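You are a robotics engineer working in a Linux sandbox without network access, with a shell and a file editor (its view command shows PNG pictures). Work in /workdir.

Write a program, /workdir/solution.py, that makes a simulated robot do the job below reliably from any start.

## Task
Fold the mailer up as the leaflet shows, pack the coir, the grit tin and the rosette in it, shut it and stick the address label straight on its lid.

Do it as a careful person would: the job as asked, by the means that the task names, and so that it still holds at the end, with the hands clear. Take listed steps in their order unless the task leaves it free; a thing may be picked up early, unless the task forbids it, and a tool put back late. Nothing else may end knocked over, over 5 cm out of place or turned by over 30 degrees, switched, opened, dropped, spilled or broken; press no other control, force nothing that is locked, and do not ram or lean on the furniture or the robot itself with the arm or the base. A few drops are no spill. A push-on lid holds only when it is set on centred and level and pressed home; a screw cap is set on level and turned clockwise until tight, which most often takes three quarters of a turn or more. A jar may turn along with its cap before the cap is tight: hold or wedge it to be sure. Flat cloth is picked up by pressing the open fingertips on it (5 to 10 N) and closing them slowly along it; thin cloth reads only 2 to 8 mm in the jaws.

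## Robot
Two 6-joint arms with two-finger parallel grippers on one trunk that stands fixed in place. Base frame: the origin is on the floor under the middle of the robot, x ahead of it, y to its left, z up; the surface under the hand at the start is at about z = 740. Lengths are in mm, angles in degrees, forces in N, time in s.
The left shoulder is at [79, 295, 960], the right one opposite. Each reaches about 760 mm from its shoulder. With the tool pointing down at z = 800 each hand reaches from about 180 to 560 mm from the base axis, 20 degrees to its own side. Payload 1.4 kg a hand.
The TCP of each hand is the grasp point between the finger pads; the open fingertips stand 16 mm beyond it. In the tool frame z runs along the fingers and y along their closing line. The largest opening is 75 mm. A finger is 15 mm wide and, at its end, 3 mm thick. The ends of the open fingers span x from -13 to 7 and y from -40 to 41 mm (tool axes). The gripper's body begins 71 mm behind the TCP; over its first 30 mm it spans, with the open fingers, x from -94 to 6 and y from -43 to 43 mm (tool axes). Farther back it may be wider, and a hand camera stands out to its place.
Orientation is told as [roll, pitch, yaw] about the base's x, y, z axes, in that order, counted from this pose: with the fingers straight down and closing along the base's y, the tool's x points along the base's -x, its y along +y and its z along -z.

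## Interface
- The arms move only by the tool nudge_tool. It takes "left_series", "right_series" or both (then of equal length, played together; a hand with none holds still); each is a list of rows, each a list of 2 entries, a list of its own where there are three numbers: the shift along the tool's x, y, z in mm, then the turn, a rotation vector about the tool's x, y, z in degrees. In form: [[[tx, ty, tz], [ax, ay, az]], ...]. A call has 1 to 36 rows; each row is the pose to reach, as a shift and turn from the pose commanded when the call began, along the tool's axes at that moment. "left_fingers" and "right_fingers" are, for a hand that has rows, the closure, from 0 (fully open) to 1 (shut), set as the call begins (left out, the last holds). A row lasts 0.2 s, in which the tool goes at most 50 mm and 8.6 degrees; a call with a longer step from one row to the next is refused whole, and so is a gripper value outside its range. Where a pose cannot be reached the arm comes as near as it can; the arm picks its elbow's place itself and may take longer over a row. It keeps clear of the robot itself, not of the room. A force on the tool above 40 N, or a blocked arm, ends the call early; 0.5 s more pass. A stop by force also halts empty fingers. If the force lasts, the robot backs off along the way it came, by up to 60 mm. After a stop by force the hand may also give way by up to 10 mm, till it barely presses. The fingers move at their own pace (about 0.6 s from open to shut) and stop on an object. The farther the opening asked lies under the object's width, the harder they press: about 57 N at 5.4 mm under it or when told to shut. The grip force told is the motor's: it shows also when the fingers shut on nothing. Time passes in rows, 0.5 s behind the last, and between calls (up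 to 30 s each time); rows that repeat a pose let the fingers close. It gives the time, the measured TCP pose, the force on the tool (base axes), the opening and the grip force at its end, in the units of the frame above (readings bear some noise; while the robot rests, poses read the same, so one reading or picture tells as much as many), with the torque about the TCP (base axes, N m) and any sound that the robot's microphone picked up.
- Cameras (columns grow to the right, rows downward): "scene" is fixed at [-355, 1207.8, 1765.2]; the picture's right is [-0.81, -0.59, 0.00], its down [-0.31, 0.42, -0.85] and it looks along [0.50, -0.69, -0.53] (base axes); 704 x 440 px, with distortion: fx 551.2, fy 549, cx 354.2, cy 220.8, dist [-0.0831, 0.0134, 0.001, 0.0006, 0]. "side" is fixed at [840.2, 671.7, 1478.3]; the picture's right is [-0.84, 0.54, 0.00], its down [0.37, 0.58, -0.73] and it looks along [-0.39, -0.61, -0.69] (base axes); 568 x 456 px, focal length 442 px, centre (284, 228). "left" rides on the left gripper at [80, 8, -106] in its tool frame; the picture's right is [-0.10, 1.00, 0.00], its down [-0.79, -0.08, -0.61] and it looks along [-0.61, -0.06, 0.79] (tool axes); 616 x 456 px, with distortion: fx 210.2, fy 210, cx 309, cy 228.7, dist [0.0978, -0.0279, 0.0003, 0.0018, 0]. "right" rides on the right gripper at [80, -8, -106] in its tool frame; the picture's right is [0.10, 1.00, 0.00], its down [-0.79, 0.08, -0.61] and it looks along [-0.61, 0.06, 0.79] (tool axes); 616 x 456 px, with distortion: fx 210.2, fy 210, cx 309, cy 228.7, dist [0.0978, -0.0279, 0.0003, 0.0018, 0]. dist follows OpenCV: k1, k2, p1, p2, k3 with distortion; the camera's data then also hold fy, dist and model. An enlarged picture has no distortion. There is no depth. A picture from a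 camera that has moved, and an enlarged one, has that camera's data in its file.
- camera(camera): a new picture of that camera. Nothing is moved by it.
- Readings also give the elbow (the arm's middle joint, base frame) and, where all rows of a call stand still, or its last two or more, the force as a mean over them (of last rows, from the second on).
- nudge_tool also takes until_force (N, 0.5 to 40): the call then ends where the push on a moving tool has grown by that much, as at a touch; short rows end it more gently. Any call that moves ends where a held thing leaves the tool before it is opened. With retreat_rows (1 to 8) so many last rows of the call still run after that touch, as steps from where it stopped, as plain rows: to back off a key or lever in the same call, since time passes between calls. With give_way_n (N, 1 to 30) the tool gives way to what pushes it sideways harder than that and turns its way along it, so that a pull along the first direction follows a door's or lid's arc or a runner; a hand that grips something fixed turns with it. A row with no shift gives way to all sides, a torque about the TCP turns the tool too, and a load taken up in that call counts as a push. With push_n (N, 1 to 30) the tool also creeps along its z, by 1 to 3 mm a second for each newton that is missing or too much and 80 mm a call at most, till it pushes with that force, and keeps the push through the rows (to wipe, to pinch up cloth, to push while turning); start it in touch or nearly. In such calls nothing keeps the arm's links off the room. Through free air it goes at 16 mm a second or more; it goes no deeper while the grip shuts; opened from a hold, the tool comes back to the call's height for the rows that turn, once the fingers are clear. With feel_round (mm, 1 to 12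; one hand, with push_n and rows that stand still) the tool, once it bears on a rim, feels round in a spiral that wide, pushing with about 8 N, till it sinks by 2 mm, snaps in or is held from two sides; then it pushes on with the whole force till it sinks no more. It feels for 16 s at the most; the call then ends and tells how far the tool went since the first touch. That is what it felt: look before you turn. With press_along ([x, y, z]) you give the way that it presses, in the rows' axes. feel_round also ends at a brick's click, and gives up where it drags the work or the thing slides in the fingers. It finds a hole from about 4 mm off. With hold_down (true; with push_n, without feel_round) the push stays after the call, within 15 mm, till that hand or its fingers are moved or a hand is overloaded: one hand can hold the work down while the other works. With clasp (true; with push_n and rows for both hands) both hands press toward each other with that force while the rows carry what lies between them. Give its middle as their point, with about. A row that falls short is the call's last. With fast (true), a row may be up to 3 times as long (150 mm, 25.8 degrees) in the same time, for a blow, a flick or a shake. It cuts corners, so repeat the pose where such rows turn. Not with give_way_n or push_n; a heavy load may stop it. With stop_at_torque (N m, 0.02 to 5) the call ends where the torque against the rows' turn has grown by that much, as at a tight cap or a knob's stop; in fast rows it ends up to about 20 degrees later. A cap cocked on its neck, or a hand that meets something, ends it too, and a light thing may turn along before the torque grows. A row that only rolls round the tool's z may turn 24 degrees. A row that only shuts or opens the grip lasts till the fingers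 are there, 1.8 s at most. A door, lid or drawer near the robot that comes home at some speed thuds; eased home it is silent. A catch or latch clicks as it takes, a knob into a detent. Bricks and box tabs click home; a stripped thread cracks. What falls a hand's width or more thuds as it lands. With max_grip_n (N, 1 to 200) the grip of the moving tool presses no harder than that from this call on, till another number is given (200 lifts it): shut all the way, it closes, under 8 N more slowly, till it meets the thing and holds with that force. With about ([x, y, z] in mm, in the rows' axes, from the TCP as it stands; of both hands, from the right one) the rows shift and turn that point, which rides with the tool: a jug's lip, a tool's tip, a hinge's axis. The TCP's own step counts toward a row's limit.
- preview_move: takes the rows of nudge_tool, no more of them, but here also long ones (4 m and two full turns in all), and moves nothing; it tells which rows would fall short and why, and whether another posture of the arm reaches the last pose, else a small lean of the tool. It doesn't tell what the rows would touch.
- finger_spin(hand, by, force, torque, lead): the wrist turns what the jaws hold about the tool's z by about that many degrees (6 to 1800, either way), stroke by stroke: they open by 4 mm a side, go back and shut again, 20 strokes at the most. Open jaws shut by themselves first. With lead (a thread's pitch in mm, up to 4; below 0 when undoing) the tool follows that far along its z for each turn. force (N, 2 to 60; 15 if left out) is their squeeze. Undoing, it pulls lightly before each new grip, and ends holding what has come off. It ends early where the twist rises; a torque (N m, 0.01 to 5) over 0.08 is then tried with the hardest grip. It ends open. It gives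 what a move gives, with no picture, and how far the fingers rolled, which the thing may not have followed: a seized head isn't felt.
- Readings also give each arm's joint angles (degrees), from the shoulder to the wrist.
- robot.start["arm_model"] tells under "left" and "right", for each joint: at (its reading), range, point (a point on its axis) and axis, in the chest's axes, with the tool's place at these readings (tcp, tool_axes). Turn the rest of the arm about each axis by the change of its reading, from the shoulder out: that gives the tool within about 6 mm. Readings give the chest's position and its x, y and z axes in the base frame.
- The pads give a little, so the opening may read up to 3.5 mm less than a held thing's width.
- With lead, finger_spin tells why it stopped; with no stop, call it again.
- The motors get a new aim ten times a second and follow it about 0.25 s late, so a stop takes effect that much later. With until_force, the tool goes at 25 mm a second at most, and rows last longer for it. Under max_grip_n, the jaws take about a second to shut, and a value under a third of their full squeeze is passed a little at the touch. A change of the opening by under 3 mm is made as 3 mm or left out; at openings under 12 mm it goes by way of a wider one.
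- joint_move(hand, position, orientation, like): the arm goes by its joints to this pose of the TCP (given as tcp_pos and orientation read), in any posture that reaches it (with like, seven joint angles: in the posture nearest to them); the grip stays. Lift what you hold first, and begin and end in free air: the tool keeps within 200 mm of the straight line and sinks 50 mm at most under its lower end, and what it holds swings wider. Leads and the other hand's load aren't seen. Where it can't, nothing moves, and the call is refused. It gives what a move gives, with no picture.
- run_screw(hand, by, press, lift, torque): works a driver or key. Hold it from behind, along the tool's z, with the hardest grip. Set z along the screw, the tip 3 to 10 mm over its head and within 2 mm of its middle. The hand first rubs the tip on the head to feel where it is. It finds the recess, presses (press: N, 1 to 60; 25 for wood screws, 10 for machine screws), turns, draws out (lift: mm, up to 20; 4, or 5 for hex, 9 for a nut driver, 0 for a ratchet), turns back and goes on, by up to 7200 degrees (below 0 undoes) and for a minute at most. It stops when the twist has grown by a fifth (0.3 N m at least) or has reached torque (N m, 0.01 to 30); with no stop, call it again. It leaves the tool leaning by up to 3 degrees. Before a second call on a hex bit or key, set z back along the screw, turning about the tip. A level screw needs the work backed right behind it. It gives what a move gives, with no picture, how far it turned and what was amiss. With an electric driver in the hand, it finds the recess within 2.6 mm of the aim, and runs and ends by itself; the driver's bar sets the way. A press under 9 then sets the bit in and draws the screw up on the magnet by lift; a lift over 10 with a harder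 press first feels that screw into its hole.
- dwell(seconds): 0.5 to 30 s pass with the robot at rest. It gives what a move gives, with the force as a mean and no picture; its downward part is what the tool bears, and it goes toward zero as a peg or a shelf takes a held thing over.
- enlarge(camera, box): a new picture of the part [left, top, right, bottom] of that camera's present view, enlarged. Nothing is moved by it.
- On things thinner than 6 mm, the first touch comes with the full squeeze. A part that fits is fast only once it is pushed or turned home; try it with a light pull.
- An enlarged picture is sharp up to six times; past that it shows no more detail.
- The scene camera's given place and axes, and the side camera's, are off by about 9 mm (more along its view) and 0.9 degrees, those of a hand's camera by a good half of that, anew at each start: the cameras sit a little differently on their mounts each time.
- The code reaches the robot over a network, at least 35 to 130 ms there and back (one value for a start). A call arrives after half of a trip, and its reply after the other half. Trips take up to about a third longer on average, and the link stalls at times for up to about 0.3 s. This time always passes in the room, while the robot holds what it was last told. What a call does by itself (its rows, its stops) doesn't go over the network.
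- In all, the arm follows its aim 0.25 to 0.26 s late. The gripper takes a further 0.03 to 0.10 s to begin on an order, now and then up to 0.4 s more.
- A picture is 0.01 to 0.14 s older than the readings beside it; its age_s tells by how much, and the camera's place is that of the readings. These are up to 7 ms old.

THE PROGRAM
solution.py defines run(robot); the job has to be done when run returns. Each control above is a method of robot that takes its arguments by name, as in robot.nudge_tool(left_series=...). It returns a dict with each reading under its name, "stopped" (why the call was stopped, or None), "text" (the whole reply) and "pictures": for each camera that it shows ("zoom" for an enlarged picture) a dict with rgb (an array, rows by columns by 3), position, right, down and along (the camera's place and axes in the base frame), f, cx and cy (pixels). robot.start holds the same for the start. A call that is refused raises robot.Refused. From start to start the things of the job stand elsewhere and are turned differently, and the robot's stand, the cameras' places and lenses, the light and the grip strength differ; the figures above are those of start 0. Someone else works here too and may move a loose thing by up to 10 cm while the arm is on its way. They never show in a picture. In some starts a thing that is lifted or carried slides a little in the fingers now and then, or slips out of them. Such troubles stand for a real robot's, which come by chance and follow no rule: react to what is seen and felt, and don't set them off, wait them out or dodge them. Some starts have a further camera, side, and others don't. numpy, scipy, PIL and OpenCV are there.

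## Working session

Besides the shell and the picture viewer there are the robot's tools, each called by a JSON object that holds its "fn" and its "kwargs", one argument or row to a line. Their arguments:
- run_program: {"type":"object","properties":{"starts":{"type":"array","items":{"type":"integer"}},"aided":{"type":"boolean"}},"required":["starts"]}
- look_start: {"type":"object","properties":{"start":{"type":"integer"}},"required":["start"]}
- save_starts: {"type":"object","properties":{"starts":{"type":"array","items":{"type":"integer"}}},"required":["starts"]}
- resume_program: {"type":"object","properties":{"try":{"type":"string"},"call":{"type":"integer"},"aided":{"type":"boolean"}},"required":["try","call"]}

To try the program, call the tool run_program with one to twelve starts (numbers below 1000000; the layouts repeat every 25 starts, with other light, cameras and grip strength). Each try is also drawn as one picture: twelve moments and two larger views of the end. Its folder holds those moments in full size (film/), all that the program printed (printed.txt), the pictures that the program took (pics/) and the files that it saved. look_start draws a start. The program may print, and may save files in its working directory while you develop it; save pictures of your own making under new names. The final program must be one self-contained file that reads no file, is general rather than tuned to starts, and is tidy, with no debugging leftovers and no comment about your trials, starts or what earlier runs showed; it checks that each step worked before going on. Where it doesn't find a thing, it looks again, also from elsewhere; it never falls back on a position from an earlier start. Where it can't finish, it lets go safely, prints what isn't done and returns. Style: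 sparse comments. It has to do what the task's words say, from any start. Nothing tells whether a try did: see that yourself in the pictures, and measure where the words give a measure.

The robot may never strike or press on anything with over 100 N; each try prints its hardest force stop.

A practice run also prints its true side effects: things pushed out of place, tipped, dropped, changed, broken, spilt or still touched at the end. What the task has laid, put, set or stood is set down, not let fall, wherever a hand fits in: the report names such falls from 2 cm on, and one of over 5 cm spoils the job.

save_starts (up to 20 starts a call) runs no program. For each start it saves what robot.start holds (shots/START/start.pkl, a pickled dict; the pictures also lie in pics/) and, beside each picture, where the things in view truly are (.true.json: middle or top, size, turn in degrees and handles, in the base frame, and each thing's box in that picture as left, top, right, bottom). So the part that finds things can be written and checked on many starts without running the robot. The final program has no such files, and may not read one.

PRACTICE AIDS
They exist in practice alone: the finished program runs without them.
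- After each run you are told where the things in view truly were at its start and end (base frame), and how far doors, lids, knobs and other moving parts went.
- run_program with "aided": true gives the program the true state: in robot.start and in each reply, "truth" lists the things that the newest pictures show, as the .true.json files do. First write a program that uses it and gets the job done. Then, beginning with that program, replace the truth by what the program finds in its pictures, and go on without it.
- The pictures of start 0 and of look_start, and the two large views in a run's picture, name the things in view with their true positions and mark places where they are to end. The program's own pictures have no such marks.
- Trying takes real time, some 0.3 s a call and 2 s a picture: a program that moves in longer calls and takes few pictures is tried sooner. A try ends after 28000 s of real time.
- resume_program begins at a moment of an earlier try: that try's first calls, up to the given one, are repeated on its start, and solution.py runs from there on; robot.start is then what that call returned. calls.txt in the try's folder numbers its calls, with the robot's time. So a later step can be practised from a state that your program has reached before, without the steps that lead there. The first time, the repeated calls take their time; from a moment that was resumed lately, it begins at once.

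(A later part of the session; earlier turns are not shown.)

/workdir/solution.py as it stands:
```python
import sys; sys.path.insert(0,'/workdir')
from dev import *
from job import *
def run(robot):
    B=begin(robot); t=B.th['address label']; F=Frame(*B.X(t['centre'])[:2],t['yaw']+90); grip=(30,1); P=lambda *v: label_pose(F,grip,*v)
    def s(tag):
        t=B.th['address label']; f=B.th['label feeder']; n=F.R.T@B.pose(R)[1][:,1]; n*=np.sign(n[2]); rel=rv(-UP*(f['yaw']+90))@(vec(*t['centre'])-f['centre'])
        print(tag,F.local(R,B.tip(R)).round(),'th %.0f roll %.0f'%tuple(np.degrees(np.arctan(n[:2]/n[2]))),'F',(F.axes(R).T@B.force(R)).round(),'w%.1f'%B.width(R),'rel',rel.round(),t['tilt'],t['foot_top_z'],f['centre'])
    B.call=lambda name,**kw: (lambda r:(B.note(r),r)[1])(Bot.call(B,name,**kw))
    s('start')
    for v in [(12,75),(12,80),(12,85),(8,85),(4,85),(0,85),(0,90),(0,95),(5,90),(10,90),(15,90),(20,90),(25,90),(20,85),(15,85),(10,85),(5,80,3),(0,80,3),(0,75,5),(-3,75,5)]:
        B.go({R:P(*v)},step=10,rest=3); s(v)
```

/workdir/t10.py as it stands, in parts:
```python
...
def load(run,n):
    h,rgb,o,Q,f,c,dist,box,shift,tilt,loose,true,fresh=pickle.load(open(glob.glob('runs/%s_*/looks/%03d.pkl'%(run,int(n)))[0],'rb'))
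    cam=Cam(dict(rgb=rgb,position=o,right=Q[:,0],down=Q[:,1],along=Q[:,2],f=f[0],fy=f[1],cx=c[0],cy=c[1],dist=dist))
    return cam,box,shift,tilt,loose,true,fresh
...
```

```bash
cd /workdir && cat kin.py see.py; ./lg 159 | tail -30; cat runs/131_*/solution.py; ./lg 131 | tail -40
```

```text
import numpy as np, cv2
from scipy.spatial.transform import Rotation
from scipy.optimize import least_squares
from scipy.ndimage import gaussian_filter1d
L,R='left','right'
SG={L:1,R:-1}
OTHER={L:R,R:L}
TABLE=740.
def vec(*v): return np.array(v,float)
def norm(v,axis=None): return np.linalg.norm(v,axis=axis)
def unit(v): return np.asarray(v,float)/norm(v)
def sd(a): return np.sin(np.radians(a))
def cd(a): return np.cos(np.radians(a))
def rv(v): return cv2.Rodrigues(np.radians(vec(*v)))[0]
def logR(Q): return np.degrees(Rotation.from_matrix(Q).as_rotvec())
UP=vec(0,0,1)
DOWN=np.diag([-1.,1,-1])
TIP=vec(1,0,16)
EDGE=vec(7,0,16)
LIMITS=vec((-148,173),(-88,118),(2,175),(-88,88),(2,178),(-118,118))
STIFFNESS=vec(280,400,400,25,15,10)
def fk(h,q):
    "Points and axes of the six joints, then the TCP, and the tool's axes."
    y=300*SG[h]
    P=vec((60,y,919),(80,y,960),(80,y,1224),(325,y,1284),(325,y,1210),(325,y,1174.7),(281,y,1043.7))
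    A=vec((0,0,-SG[h]),(0,1,0),(0,1,0),(0,1,0),(SG[h],0,0),(0,0,SG[h])); T=DOWN
    for i,angle in enumerate(q-vec(0,0,90,90,90,0)):
        Q=rv(A[i]*angle); P[i+1:]=P[i]+(P[i+1:]-P[i])@Q.T; A[i+1:]=A[i+1:]@Q.T; T=Q@T
    return P,A,T
def ik(h,p,T):
    "Joint angles for a pose, and the margin that is left to the limits."
    W=p+T@(-44,0,-166.3)-(60,300*SG[h],960); az=np.degrees(np.arctan2(W[1],W[0])); Q=rv((0,0,-az)); W=Q@W; T=Q@T
    pitch=np.degrees(np.arctan2(-T[0,2],-T[2,2])); side=np.degrees(np.arcsin(np.clip(T[1,2],-1,1)))
    x,z=W[0]-20+74*sd(pitch),W[2]+74*cd(pitch); upper,fore,far=264,np.hypot(245,60),np.hypot(x,z)
    bend=np.degrees(np.arccos(np.clip((far**2-upper**2-fore**2)/(2*upper*fore),-1,1)))
    q2=np.degrees(np.arctan2(x,z)-np.arctan2(fore*sd(bend),upper+fore*cd(bend))); q3=bend+13.76
    Q=(rv((0,pitch,0))@rv((side,0,0))).T@T@DOWN
    q=vec(-SG[h]*az,q2,q3,180+pitch-q2-q3,90+SG[h]*side,SG[h]*np.degrees(np.arctan2(Q[1,0],Q[0,0])))
    return q,min((q-LIMITS[:,0]).min(),(LIMITS[:,1]-q).min(),(upper+fore-far)/2)
def axes(z,x):
    z=unit(z); x=unit(x-z*(x@z))
    return np.stack([x,np.cross(z,x),z],1)
# An arm's errors: joint offsets, shift and turn of its foot, shift and turn of its camera.
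SPREAD=np.repeat([1.,2.5,4,.6,7,.5],3)
def true_pose(h,q,err):
    P,A,T=fk(h,q); sag=np.zeros(6)
    sag[3:5]=.0045*np.cross(A[3:5],P[6]+T@(-35,0,-95)-P[3:5])@-UP
    P,A,T=fk(h,q+err[:6]+sag); Q=rv(err[9:12])
    return P[1]+err[6:9]+Q@(P[6]-P[1]),Q@T
def read_pose(h,pose,err):
    "What the readings show when the tool truly is at this pose."
    p,T=pose
    for _ in range(2):
        q=ik(h,p,T)[0]; P,A,T0=fk(h,q); p1,T1=true_pose(h,q,err); p,T=pose[0]+P[6]-p1,T0@T1.T@pose[1]
    return p,T
from kin import *
class Cam:
    def __init__(s,p):
        s.rgb=p['rgb']; s.o=vec(*p['position'])
        s.R=Rotation.from_matrix(np.stack([p['right'],p['down'],p['along']],1)).as_matrix()
        s.f=vec(p['f'],p.get('fy',p['f'])); s.c=vec(p['cx'],p['cy']); s.dist=vec(*p.get('dist',[0]*5))
        I=np.log(s.rgb.astype(np.float32)+12); s.tone=I.mean(2); s.warm=I[...,0]-I[...,2]
        grey=(cv2.blur(s.warm,(3,3))<.2)&(s.tone<4.8)
        s.arm=cv2.dilate(cv2.morphologyEx(grey.astype(np.uint8),cv2.MORPH_OPEN,np.ones((7,7))),np.ones((9,9)))
        s.img=np.dstack([s.tone,1.6*cv2.GaussianBlur(s.warm,(0,0),.7),s.arm.astype(np.float32)])
    def px(s,X):
        d=(X-s.o)@s.R; z=np.maximum(d[...,2],1); x,y=np.clip(d[...,0]/z,-1.9,1.9),np.clip(d[...,1]/z,-1.9,1.9)
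        k1,k2,p1,p2,k3=s.dist; r=np.minimum(x*x+y*y,3.2); g=1+k1*r+k2*r*r+k3*r**3
        return np.stack([x*g+2*p1*x*y+p2*(r+2*x*x),y*g+p1*(r+2*y*y)+2*p2*x*y],-1)*s.f+s.c
    def ray(s,uv):
        K=np.array([[s.f[0],0,s.c[0]],[0,s.f[1],s.c[1]],[0,0,1]])
        n=cv2.undistortPointsIter(np.array(uv,float).reshape(-1,1,2),K,s.dist,None,None,(3,40,1e-8))[:,0]
        return (np.c_[n,np.ones(len(n))]@s.R.T).reshape(*np.shape(uv)[:-1],3)
    def on(s,uv,z): r=s.ray(uv); return s.o+r*(z-s.o[2])/r[...,2:]
    def at(s,uv,img=None):
        m=uv.reshape(len(uv),-1,2).astype(np.float32); img=s.img if img is None else img
        v=cv2.remap(img,m[...,0],m[...,1],cv2.INTER_LINEAR,borderValue=(0,0,1) if img is s.img else 0)
        return v.reshape(*uv.shape[:-1],*img.shape[2:])
def mirrored(P): return P+[(a,-b) for a,b in P[::-1]]
# name: parent, a point of the hinge, its axis, the flat outline
PARTS={'base':(None,(0,0),(0,1,0),mirrored([(-64,103),(64,103)])),
 'front':('base',(-64,0),(0,1,0),mirrored([(-133.5,100),(-64,100)])),
 'back':('base',(64,0),(0,-1,0),mirrored([(64,100),(133,100)])),
 'lid':('back',(133,0),(0,-1,0),mirrored([(133,93),(258,93)])),
 'tuck':('lid',(258,0),(0,-1,0),mirrored([(258,87),(298,87),(309,84),(317,76),(320,65)]))}
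for g,k in ((1,'left'),(-1,'right')):
    for n,(parent,b,P) in {
        'front ear':('front',100,[(-67,100),(-67,157),(-71,161),(-116,161),(-128.5,136),(-131,100)]),
        'back ear':('back',100,[(67,100),(67,157),(71,161),(116,161),(128.5,136),(131,100)]),
        'wing':('lid',93,[(135,93),(136,100),(144,117),(161,137),(188,154),(230,154),(251,93)]),
        'outer':('base',103,[(-66,103),(-66,173),(66,173),(66,103)]),
        'top':(k+' outer',172,[(-63,172),(-63,179),(63,179),(63,172)]),
        'inner':(k+' top',179,[(-62,179),(-58.5,246),(58.5,246),(62,179)])}.items():
        PARTS[k+' '+n]=(parent,(0,g*b),(g,0,0),[(a,g*v) for a,v in P])
NAMES=list(PARTS)
def chain(n): return [n]+chain(PARTS[n][0]) if n else []
MOVES=np.array([[m in chain(n) for m in NAMES] for n in NAMES])
CUT,CREASE,SLOT=0,1,2
def edgelets():
    E=[]
    def add(i,u,v,kind,out):
        n=max(1,round(np.linalg.norm(v-u)/13))
        E.extend(np.r_[i,kind,u+(v-u)*(j+.5)/n,0,(v-u)/n,0,out,0] for j in range(n))
    def along(n,u,v): return all(abs(np.cross(np.r_[w-PARTS[n][1],0],PARTS[n][2])[2])<1.5 for w in (u,v))
    for i,n in enumerate(NAMES):
        P=np.array(PARTS[n][3],float)
        for u,v in zip(P,np.roll(P,-1,0)):
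            out=unit([u[1]-v[1],v[0]-u[0]]); out*=np.sign(out@(u-P.mean(0)))
            if i and along(n,u,v): add(i,u,v,CREASE,out)
            elif np.linalg.norm(u-v)>7.5 and not any(PARTS[m][0]==n and along(m,u,v) for m in NAMES): add(i,u,v,CUT,out)
    for a in (-34,34):
        for b in (-96.7,96.7):
            add(0,vec(a-12,b),vec(a+12,b),SLOT,vec(0,1))
            for e in (-1,1): add(0,vec(a+13.2*e,b-1.2),vec(a+13.2*e,b+1.2),CUT,vec(-e,0))
    E=np.array(E)
    return E[:,0].astype(int),E[:,1].astype(int),E[:,2:5],E[:,5:8],E[:,8:]
PANEL,KIND,MID,SPAN,OUT=edgelets()
def sides(P):
    P=np.array(P,float); N=(np.roll(P,-1,0)-P)[:,::-1]*(1,-1); N/=np.linalg.norm(N,axis=1)[:,None]
    N*=np.sign(((P-P.mean(0))*N).sum(1))[:,None]
    return N,(N*P).sum(1)
SIDES=[sides(PARTS[n][3]) for n in NAMES]
class Mailer:
    def __init__(s,o,R,A={}): s.o=vec(*o); s.R=np.array(R); s.A={n:A.get(n,0.) for n in NAMES}
    def copy(s): return Mailer(s.o,s.R,s.A)
    def panels(s):
        P={}
        for n,(parent,p,axis,_) in PARTS.items():
            Rp,tp=P[parent] if parent else (s.R,s.o+1.5*s.R[:,2]); Q=rv(vec(*axis)*s.A[n]); p=vec(*p,0)
            P[n]=Rp@Q,tp+Rp@(p-Q@p)
        return np.array([v[0] for v in P.values()]),np.array([v[1] for v in P.values()])
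    def edges(s,eye):
        "middles and spans of the edge pieces, on the faces that are turned to the eye"
        Q,t=s.panels(); Qe=Q[PANEL]; turn=lambda V:np.einsum('nij,nj->ni',Qe,V)
        X=turn(MID)+t[PANEL]; N=Qe[:,:,2]
        return X+1.5*N*np.sign(((eye-X)*N).sum(1))[:,None],turn(SPAN)
    def hidden(s,eye,X,slack=5):
        out=np.zeros(len(X),bool); far=np.linalg.norm(X-eye,axis=1)
        for Q,t,(N,c) in zip(*s.panels(),SIDES):
            e=(eye-t)@Q; x=(X-t)@Q; k=e[2]/(e[2]-x[:,2]+1e-9); hit=e[:2]+(x[:,:2]-e[:2])*k[:,None]
            out|=(k>0)&((1-k)*far>slack)&(abs(x[:,2])>1.6)&((hit@N.T-c).max(1)<1.5)
        return out
def smooth(P,sigma,order=0):
    return gaussian_filter1d(P,sigma,1,order=order,mode='nearest')
def profiles(cam,box,reach):
    "for each visible edge piece, how much the picture looks like it at each distance across it"
    X,T=box.edges(cam.o); U=cam.px(X[:,None]+T[:,None]*np.linspace(-.4,.4,7)[:,None]); u=U[:,3]; t=U[:,6]-U[:,0]
    size=np.linalg.norm(t,axis=1); n=t[:,::-1]*(1,-1)/(size[:,None]+1e-9); H,W=cam.tone.shape
    ok=~box.hidden(cam.o,X)&(abs(u-(W/2,H/2))<(W/2-4,H/2-4)).all(1)&((X-cam.o)@cam.R[:,2]>30)&(size>.5)
    i=np.flatnonzero(ok); d=np.arange(-reach,reach+.1,.5)
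    if not len(i): return i,u[i],n[i],d,np.zeros((0,len(d))),0
    P=cam.at(U[i,None]+n[i,None,None]*d[:,None,None]).mean(2)
    step=2*np.linalg.norm(smooth(P[...,:2],1.6,1),axis=2)
    scale=np.linalg.norm(cam.px(X[i]+box.panels()[0][PANEL[i]].transpose(0,2,1)[:,0]*OUT[i,:1]+box.panels()[0][PANEL[i]].transpose(0,2,1)[:,1]*OUT[i,1:2])-u[i],axis=1)
    widths=np.array([2.5,4,6,9]); pick=abs(np.log(widths/(4.5*scale[:,None]+1e-3))).argmin(1)
    valley=np.stack([w*w*smooth(P[...,0],w,2) for w in widths])[pick,np.arange(len(i))]
    flat=(KIND[i]==SLOT)|(KIND[i]==CREASE)&(abs(np.array(list(box.A.values())))[PANEL[i]]<15)
    g=np.where(flat[:,None],np.maximum(valley,0)/np.where(KIND[i]==SLOT,.12,.02)[:,None],step/.05)
    peak=(g>=np.roll(g,1,1))&(g>np.roll(g,-1,1))&(smooth(P[...,2],2)<.02)
    apart=u[i,None]-u[i]; across=abs((apart*n[i]).sum(2)); along=abs((apart*t[i]).sum(2))/size[i]
    piled=((across<2.5)&(along<.3*(size[i]+size[i,None]))&(abs(n[i]@n[i].T)>.9)).sum(1)
    return i,u[i],n[i],d,peak*g*g/(1+g*g)*(np.minimum(1,.3+size[i]/8)/piled)[:,None],((cam.at(u[i,None])[:,0,2]<.1)/piled).sum()
def twists(box,X,i):
    "motion of points of the panels for a unit of each of the mailer's parameters"
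    Q,t=box.panels(); J=np.zeros((len(X),3,5+len(NAMES))); J[:,:,:3]=np.eye(3)
    for k in range(3): J[:,:,3+k]=np.cross(np.eye(3)[k],X-box.o)*np.pi/180
    for k,n in enumerate(NAMES[1:],1):
        J[:,:,5+k]=np.cross(Q[k]@PARTS[n][2],X-t[k]-Q[k]@(*PARTS[n][1],0))*np.pi/180*MOVES[PANEL[i],k][:,None]
    return J
def grad(cam,X,n): return np.stack([((cam.px(X+e*.1)-cam.px(X))*n).sum(1)*10 for e in np.eye(3)],1)
def fit(cam,box,B,sigmas=(6,4,2.5,1.5,1,.8),z=None):
    """Moves the mailer onto the picture's edges. The columns of B are the changes of
    (x, y, z, turn about x, y, z, hinge angles) that one standard deviation allows."""
    z=np.zeros(B.shape[1]) if z is None else z; now=moved(box,B@z)
    for sigma in sigmas:
        i,u,n,d,g,count=profiles(cam,now,int(2.5*sigma+8))
        if len(i)<8: return box,0.,0
        X=now.edges(cam.o)[0][i]; J=np.einsum('ni,nij->nj',grad(cam,X,n),twists(now,X,i))@B; z0=z
        for _ in range(6):
            w=g*np.exp(-.5*((d-(J@(z-z0))[:,None])/sigma)**2); total=w.sum(1)
            aim=(w@d)/(total+1e-9)+J@z0; k=total/(total+.3)/max(sigma,1.5)**2
            z=np.linalg.solve(J.T*k@J+np.eye(len(z)),J.T*k@aim)
        now=moved(box,B@z)
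    good=(g*np.exp(-.5*((d-(J@(z-z0))[:,None])/sigma)**2)).max(1)
    now.info=J.T*k@J; now.good=(i,good); now.z=z; now.res=aim-J@z; now.u=u
    return now,good.sum()-z@z/4,count
def moved(box,v): return Mailer(box.o+v[:3],rv(v[3:6])@box.R,{n:box.A[n]+a for n,a in zip(NAMES,np.r_[0,v[6:]])})
def about(box,point,shift,turn):
    "parameter changes for shifts and for turns about a point"
    B=np.zeros((5+len(NAMES),6)); B[:3,:3]=np.eye(3)*shift; B[3:6,3:]=np.eye(3)*turn
    B[:3,3:]=np.cross(np.eye(3),box.o-point).T*np.radians(turn)
    return B
def likeness(cam,box):
    i,u,n,d,g,count=profiles(cam,box,6)
    return (g*np.exp(-d*d/4)).max(1,initial=0).sum()-.15*count
def follow(cam,box,shift=8,tilt=0,**loose):
    """The mailer as a picture shows it, from a guess that may be off by the given spreads.
    Also gives the share of edges found and the spread that is left to each angle."""
    hinges=[loose.get(n.replace(' ','_'),1.5) for n in NAMES[1:]]; rigid=about(box,box.o,1,1)*(shift,shift,2*tilt,tilt,tilt,shift/2.5)
    B=np.c_[about(box,cam.o,1,.3),rigid,np.eye(5+len(NAMES))[:,6:]*hinges]; e=np.eye(B.shape[1])
    def worth(z): return likeness(cam,moved(box,B@z))-z@z/4
    def refine(z,sigmas):
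        now=fit(cam,box,B,sigmas,z)[0]
        return getattr(now,'z',z)
    starts=[0*e[0]]+[g*e[k] for k in (6,7,9,10,11) for g in (-1.3,1.3) if norm(B[:,k])>2]
    z=max((refine(z,(6,3.5,2,1.2)) for z in starts),key=worth)
    for _ in range(2):
        for k,spread in enumerate(hinges,12):
            if spread>4:
                best=max((z+e[k]*(v-z[k]) for v in np.arange(-2.6,2.7,max(3/spread,.09))),key=worth)
                if abs(best[k]-z[k])*spread>2: z=max(z,refine(best,(2,1.2)),key=worth)
        z=max(z,refine(z,(4,2.5,1.5,1)),key=worth)
    now,score,count=fit(cam,box,B,(1,.8),z)
    if not count: return box,0,None
    doubt=np.sqrt(np.diag(B[:,6:]@np.linalg.inv(now.info+e)[6:,6:]@B[:,6:].T))
    found=moved(box,B[:,6:]@now.z[6:]); found.good=now.good  #D
    return found,score/(count+20),doubt
def draw(cam,box,scale=1):
    im=cv2.resize(cam.rgb,None,fx=scale,fy=scale,interpolation=cv2.INTER_CUBIC); X,T=box.edges(cam.o); ok=~box.hidden(cam.o,X)&((X-cam.o)@cam.R[:,2]>30)
    good=dict(zip(*box.good)) if hasattr(box,'good') else {}
    for j in np.flatnonzero(ok):
        a,b=(cam.px(X[j]+np.outer([-.25,.25],T[j]))+.5)*scale-.5
        cv2.line(im,tuple((a*16).astype(int)),tuple((b*16).astype(int)),(0,255,0) if good.get(j,0)>.3 else (255,0,255),1,cv2.LINE_AA,4)
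    return im
def fingertips(cam,guess):
    "where the dark fingers end in a hand's picture, near the guessed pixels"
    out=[]; k=4
    for u in np.round(guess).astype(int):
        crop=cam.rgb[u[1]-30:u[1]+45,u[0]-40:u[0]+40].astype(np.float32)
        red=cv2.resize(cv2.GaussianBlur(crop[...,0],(0,0),.6),None,fx=k,fy=k,interpolation=cv2.INTER_CUBIC)
        level=(np.percentile(red[-60:],8)+np.median(red[:160]))/2
        for _ in range(2):
            dark=cv2.morphologyEx((red<level).astype(np.uint8),cv2.MORPH_OPEN,np.ones((7,7)))
            n,label=cv2.connectedComponents(dark); low=label[-1][label[-1]>0]
            if not len(low): return None
            ys,xs=np.nonzero(label==np.bincount(low).argmax()); y=ys.min(); x=xs[ys<y+3*k].mean()
            if y<4*k or not 8*k<x<72*k: return None
            level=(np.percentile(red[y+5*k:y+20*k,int(x)-3*k:int(x)+3*k],15)+np.median(red[y-4*k:y+4*k,int(x)-8*k:int(x)+8*k]))/2
        out.append(u+(-40,-30)+(vec(x,y-.5)+.5)/k-.5)
    return np.array(out)
def overhead(cam,z,x,y,step,img=None):
    "The picture laid on the level plane at z; rows run along x and columns along y."
    X,Y=np.meshgrid(np.arange(*x,step),np.arange(*y,step),indexing='ij'); P=np.dstack([X,Y,X*0+z])
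    return cam.at(np.where(((P-cam.o)@cam.R[:,2]>20)[...,None],cam.px(P),-9),img)
def blank_guesses(cam,count=3):
    "Places at which the outline of the flat blank parts greyer card from warmer wood."
    V=cv2.resize(overhead(cam,TABLE+3,(0,900),(-500,600),2.),None,fx=.5,fy=.5,interpolation=cv2.INTER_AREA)
    G=np.dstack(np.gradient(cv2.GaussianBlur(V[...,1],(0,0),1.2))); G*=(cv2.dilate(V[...,2],np.ones((3,3)))<.1)[...,None]/(norm(G,2)[...,None]+.03)
    G=cv2.GaussianBlur(G.astype(np.float32),(0,0),1); found=[]; cut=(KIND==CUT)&(PANEL>0)
    for yaw in range(-48,49,3):
        Q=rv((0,0,yaw))[:2,:2]; K=np.zeros((171,171,2),np.float32); i=np.round(MID[cut,:2]@Q.T/4).astype(int)+85
        np.add.at(K,(i[:,0],i[:,1]),OUT[cut,:2]@Q.T)
        S=sum(cv2.filter2D(G[...,c],-1,K[...,c],borderType=cv2.BORDER_CONSTANT) for c in (0,1))[50:145,70:190]
        r,c=np.unravel_index(S.argmax(),S.shape); found.append((S.max(),201+4*r,-219+4*c,yaw))
    best=[]
    for f in sorted(found)[::-1]:
        if all(norm(vec(*f[1:])-b[1:])>12 for b in best): best.append(f)
    return [Mailer((x,y,TABLE),rv((0,0,yaw))) for _,x,y,yaw in best[:count]]
def ring(r,z): return [(r*cd(a),r*sd(a),z) for a in range(0,360,15)]
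def slab(a,b,*heights): return [(u*a/2,v*b/2,z) for u in (-1,1) for v in (-1,1) for z in heights]
SHAPES={'coir':vec(*slab(64,44,1,22)),'grit tin':vec(*ring(25,22)),'rosette':vec(*ring(25,21),*ring(13,31),*ring(14,8)),'label':vec(*slab(92,100,0))}
FAN=vec(*ring(1,0))[:,:2]
def blobs(cam,name):
    "Outlines of the patches that have a thing's colour, judged against the wood's."
    I=np.log(cv2.GaussianBlur(cam.rgb,(0,0),.7)+12.); r,g,b=(I-np.median(I[cam.warm>=min(.5,cam.warm.max())],0)).transpose(2,0,1); green=g-.6*r-.4*b
    masks=[green>.14] if name=='coir' else [green<-.11] if name=='rosette' else [(b-r>.34)&(b>v)&(green<.2) for v in (-.1,.2,.5)]
    for mask in masks:
        mask=cv2.morphologyEx(mask.astype(np.uint8),cv2.MORPH_OPEN,np.ones((2,2)),anchor=(0,0))
        mask=cv2.morphologyEx(np.roll(mask,(1,1),(0,1)),cv2.MORPH_CLOSE,np.ones((3,3)))
        yield from (c[:,0] for c in cv2.findContours(mask,cv2.RETR_EXTERNAL,cv2.CHAIN_APPROX_NONE)[0] if len(c)>20)
def find(cam,name,z):
    "Places (x, y, yaw) at which a thing that stands at height z fits the picture, each with its misfit in mm."
    shape=SHAPES[name]; found=[]
    def outline(v): return cam.px(shape@rv((0,0,v[2])).T+(*v[:2],z))
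    for blob in blobs(cam,name):
        X=cam.on(blob.mean(0),z+shape[:,2].mean()); scale=norm(X-cam.o)/cam.f[0]; reach=(blob@FAN.T).max(0)
        if not (120<X[0]<780 and abs(X[1])<760 and (X-cam.o)@cam.R[:,2]>0): continue
        if not .5<cv2.contourArea(cv2.convexHull(blob))/cv2.contourArea(cv2.convexHull(outline((*X[:2],0)).astype(np.float32)))<1.7: continue
        def misfit(v): return np.r_[((outline(v)@FAN.T).max(0)+v[3]-reach)*scale,v[3]*2]
        turns={'coir':(0,45,90,135),'label':(-25,25)}.get(name,(0,))
        best=min((least_squares(misfit,(*X[:2],yaw,0),loss='soft_l1',x_scale=(1,1,1,.5),max_nfev=25) for yaw in turns),key=lambda f:f.cost)
        found.append((np.sqrt(np.mean(best.fun**2)),best.x[:3]))
    return sorted(found,key=lambda f:f[0])
older /workdir/ck/787.8_347.0_223.3.pkl
start [-33.   1.  79.] th 12 roll 1 F [1. 2. 3.] w0.4 rel [-37.  -0.  41.] 0 [814.0, 822.0] [539.0, -282.0, 777.0]
(12, 75) [-32.  -1.  79.] th 12 roll 0 F [1. 3. 3.] w0.4 rel [-37.  -0.  41.] 0 [814.0, 822.0] [539.0, -282.0, 777.0]
(12, 80) [-32.  -1.  80.] th 12 roll 0 F [ 3.  2. -9.] w0.4 rel [-37.  -0.  41.] 0 [814.0, 822.0] [539.0, -282.0, 777.0]
(12, 85) [-32.  -0.  80.] th 13 roll 0 F [  3.   2. -12.] w0.4 rel [-37.  -0.  41.] 0 [814.0, 823.0] [539.0, -282.0, 777.0]
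(8, 85) [-32.  -1.  79.] th 9 roll 0 F [-2.  1.  1.] w0.4 rel [-37.  -0.  40.] 0 [814.0, 821.0] [539.0, -282.0, 777.0]
(4, 85) [-32.  -0.  79.] th 7 roll 0 F [-6. -2.  2.] w0.4 rel [-37.  -0.  40.] 0 [814.0, 819.0] [539.0, -282.0, 777.0]
(0, 85) [-32.  -0.  79.] th 7 roll 0 F [-5. -2.  1.] w0.4 rel [-37.  -0.  40.] 0 [814.0, 819.0] [539.0, -282.0, 777.0]
(0, 90) [-32.   1.  79.] th 6 roll 0 F [-5. -4. -7.] w0.4 rel [-37.  -0.  40.] 0 [814.0, 819.0] [539.0, -282.0, 777.0]
(0, 95) [-32.   1.  80.] th 7 roll 0 F [ -5.  -3. -12.] w0.4 rel [-37.  -0.  40.] 0 [814.0, 819.0] [539.0, -282.0, 777.0]
(5, 90) [-29.   1.  86.] th 7 roll 0 F [  3.   1. -18.] w0.4 rel [-35.  -0.  41.] 3 [817.0, 825.0] [540.0, -282.0, 780.0]
(10, 90) [-29.   1.  87.] th 11 roll 0 F [  4.  -1. -19.] w0.4 rel [-35.  -0.  42.] 3 [817.0, 827.0] [540.0, -281.0, 780.0]
(15, 90) [-30.   1.  86.] th 17 roll 0 F [  3.  -2. -18.] w0.4 rel [-36.  -0.  43.] 2 [817.0, 828.0] [539.0, -281.0, 779.0]
(20, 90) [-32.   1.  84.] th 22 roll 0 F [  1.  -3. -18.] w0.4 rel [-36.   1.  43.] 0 [814.0, 828.0] [538.0, -282.0, 778.0]
(25, 90) [-32.   1.  85.] th 28 roll 1 F [  5.  -2. -19.] w0.4 rel [-38.   0.  45.] 0 [814.0, 830.0] [538.0, -282.0, 777.0]
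(20, 85) [-33.   1.  83.] th 23 roll 0 F [-4. -1. -3.] w0.4 rel [-38.   0.  44.] 0 [814.0, 828.0] [538.0, -282.0, 777.0]
(15, 85) [-32.  -1.  84.] th 17 roll 0 F [-4.  1. -3.] w0.4 rel [-36.  -0.  43.] 1 [816.0, 827.0] [538.0, -282.0, 779.0]
(10, 85) [-31.  -0.  84.] th 11 roll 0 F [-7. -2. -2.] w0.4 rel [-37.  -0.  42.] 2 [816.0, 825.0] [539.0, -282.0, 779.0]
(5, 80, 3) [-33.   1.  80.] th 7 roll 0 F [-6. -4. -2.] w0.4 rel [-37.  -0.  40.] 0 [815.0, 821.0] [538.0, -282.0, 778.0]
(0, 80, 3) [-33.   1.  80.] th 7 roll 0 F [-4. -2. -4.] w0.4 rel [-37.  -0.  40.] 0 [815.0, 821.0] [538.0, -282.0, 778.0]
(0, 75, 5) [-34.   2.  80.] th 7 roll 0 F [-5. -4. -2.] w0.4 rel [-37.  -0.  39.] 0 [815.0, 820.0] [538.0, -282.0, 778.0]
(-3, 75, 5) [-33.   2.  81.] th 7 roll 0 F [-6. -3. -2.] w0.4 rel [-36.  -0.  40.] 1 [816.0, 821.0] [538.0, -283.0, 778.0]
482 830.2 s nudge_tool
import sys; sys.path.insert(0,'/workdir')
from dev import *
from job import *
from t2 import pinch
def run(robot):
    B=begin(robot); M=B.truth()
    t=B.th['address label']; c=B.X(t['centre']); F=Frame(c[0],c[1],t['yaw']+90+logR(B.gauge[0])[2]); B.F=F
    def s(tag,z=None):
        t=B.th['address label']; f=B.th['label feeder']; n=F.R.T@B.pose(R)[1][:,1]; print(tag,F.local(R,B.tip(R)).round(),'th %.1f'%np.degrees(np.arctan(n[0]/n[2])),'F',B.force(R).round(),'w%.1f'%B.width(R),'label',F.local(R,B.X(t['centre'])).round(),t['yaw'],t['tilt'],t['foot_top_z'],'address label' in B.fresh,f['centre'],f['tilt'])
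        if z: B.pic(R,z)
    P=lambda th,back=0,pull=0: pinch(F,th,30,1,back,pull)
    B.travel({R:lifted(P(30,50),40)},{R:40}); B.travel({R:P(28,35)}); B.settle(R); s('near')
    B.go({R:P(28)},step=10,rest=1); B.settle(R); s('in','a1')
    B.go({R:P(28)},{R:16},rest=2); B.go({R:P(28)},{R:0},rest=5); s('shut','a2')
    mark(B,'pinched')
    for i,th in enumerate((28,25,22,20,18,16,14,12,10,8)):
        B.go({R:lead(R,P(th),F.R@(-8,0,1),TIP)},step=4,turn=4,rest=3); s(th,"b%d"%i)
    for f in (10,13,16):
        B.go({R:lead(R,P(8),F.R@(-f,0,1),TIP)},step=4,turn=4,rest=3); s(f)
    mark(B,'peeled')
near [-55.  18.  95.] th 28.2 F [ 2.  0. -3.] w40.2 label [ 0.  0. 75.] -79.0 0 [814.0, 816.0] True [539.0, -282.0, 777.0] 0
in [-28.  -0.  82.] th 27.9 F [-4.  1.  4.] w40.2 label [ 0.  0. 75.] -79.0 0 [814.0, 816.0] True [539.0, -282.0, 777.0] 0
shut [-29.   0.  81.] th 27.6 F [-5.  1.  2.] w0.4 label [ 0.  0. 82.] -79.0 0 [814.0, 830.0] True [539.0, -282.0, 777.0] 0
== pinched /38 t=50
28 [-29.  -0.  81.] th 27.0 F [ 8. -4.  0.] w0.4 label [ 0.  0. 82.] -79.0 0 [814.0, 830.0] True [539.0, -282.0, 777.0] 0
25 [-30.  -0.  79.] th 24.9 F [ 3. -2.  3.] w0.4 label [-1. -0. 81.] -79.0 0 [814.0, 829.0] True [539.0, -282.0, 777.0] 0
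22 [-30.  -1.  79.] th 22.2 F [ 3. -2.  4.] w0.4 label [-1. -0. 81.] -79.0 0 [814.0, 828.0] True [539.0, -282.0, 777.0] 0
20 [-30.  -1.  79.] th 20.6 F [ 4. -2.  3.] w0.4 label [-1. -0. 81.] -79.0 0 [814.0, 827.0] True [539.0, -282.0, 777.0] 0
18 [-30.  -0.  79.] th 18.7 F [ 3. -1.  4.] w0.4 label [-1. -0. 80.] -79.0 0 [814.0, 826.0] True [539.0, -282.0, 777.0] 0
16 [-33.  -5.  80.] th 16.2 F [ 1. -1.  5.] w0.4 label [-4. -5. 81.] -78.0 3 [815.0, 827.0] True [539.0, -282.0, 777.0] 0
14 [-35.  -6.  79.] th 14.1 F [ 0. -1.  4.] w0.4 label [-5. -6. 80.] -78.0 2 [815.0, 825.0] True [539.0, -282.0, 777.0] 0
12 [-35.  -7.  79.] th 12.3 F [ 0. -1.  4.] w0.4 label [-6. -7. 79.] -78.0 2 [815.0, 824.0] True [539.0, -282.0, 777.0] 0
10 [-35.  -7.  77.] th 9.8 F [-0. -1.  4.] w0.4 label [-6. -7. 78.] -78.0 0 [815.0, 821.0] True [539.0, -282.0, 777.0] 0
8 [-35.  -7.  77.] th 7.8 F [ 0. -1.  4.] w0.4 label [-6. -7. 77.] -78.0 0 [815.0, 820.0] True [539.0, -282.0, 777.0] 0
10 [-36.  -7.  76.] th 7.7 F [ 6. -2.  1.] w0.4 label [-6. -7. 77.] -78.0 0 [815.0, 820.0] True [539.0, -282.0, 777.0] 0
13 [-36.  -7.  76.] th 7.9 F [ 8. -1. -0.] w0.4 label [-6. -7. 77.] -78.0 0 [815.0, 820.0] True [539.0, -282.0, 777.0] 0
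16 [-38.  -8.  76.] th 8.2 F [10. -1.  0.] w0.4 label [-7. -7. 77.] -79.0 0 [815.0, 820.0] True [537.0, -283.0, 777.0] 0
== peeled /61 t=72
61 71.6 s nudge_tool
```

```bash
cd /workdir && python3 - <<'E'
import json,glob
for f in sorted(glob.glob('shots/13/pics/*.true.json'))[:1]:
    for t in json.load(open(f)) if isinstance(json.load(open(f)),list) else json.load(open(f))['things']:
        if 'label' in t['name'] or 'feeder' in t['name']: print(t)
E
ls runs | tail -45; ls runs/121_start15 runs/004_start7
```

```text
{'name': 'address label', 'centre': [503.0, -289.0, 815.0], 'size': [100.0, 92.0, 0.0], 'yaw': -79.0, 'tilt': 0, 'foot_top_z': [814.0, 816.0]}
{'name': 'label feeder', 'centre': [539.0, -282.0, 777.0], 'size': [120.0, 118.0, 75.0], 'yaw': -79.0, 'tilt': 0, 'foot_top_z': [740.0, 815.0], 'box': [-25, 271, 23, 328]}
115_start15
116_start15
117_start15
118_start15
119_start15
120_start15
121_start15
122_start15
123_start15
124_start15
125_start13
126_start13
127_start13
128_start13
129_start13
130_start15
131_start13
132_start15
133_start13
134_start13
135_start15
136_start15
137_start15
138_start15
139_start15
140_start13
141_start13
142_start13
143_start13
144_start13
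145_start13
146_start13
147_start13
148_start13
149_start13
150_start13
151_start13
152_start13
153_start13
154_start13
155_start13
156_start13
157_start13
158_start13
159_start13
runs/004_start7:
calls.txt
film
film.png
pics
printed.txt
solution.py
z_goods.png
z_leaf.png
z_leaf1.png
z_leaf2.png
z_leaf3.png
z_leaf4.png
z_mailer.png

runs/121_start15:
a1.png
a2.png
a3.png
a4.png
calls.txt
film
film.png
log.txt
pics
printed.txt
solution.py
```

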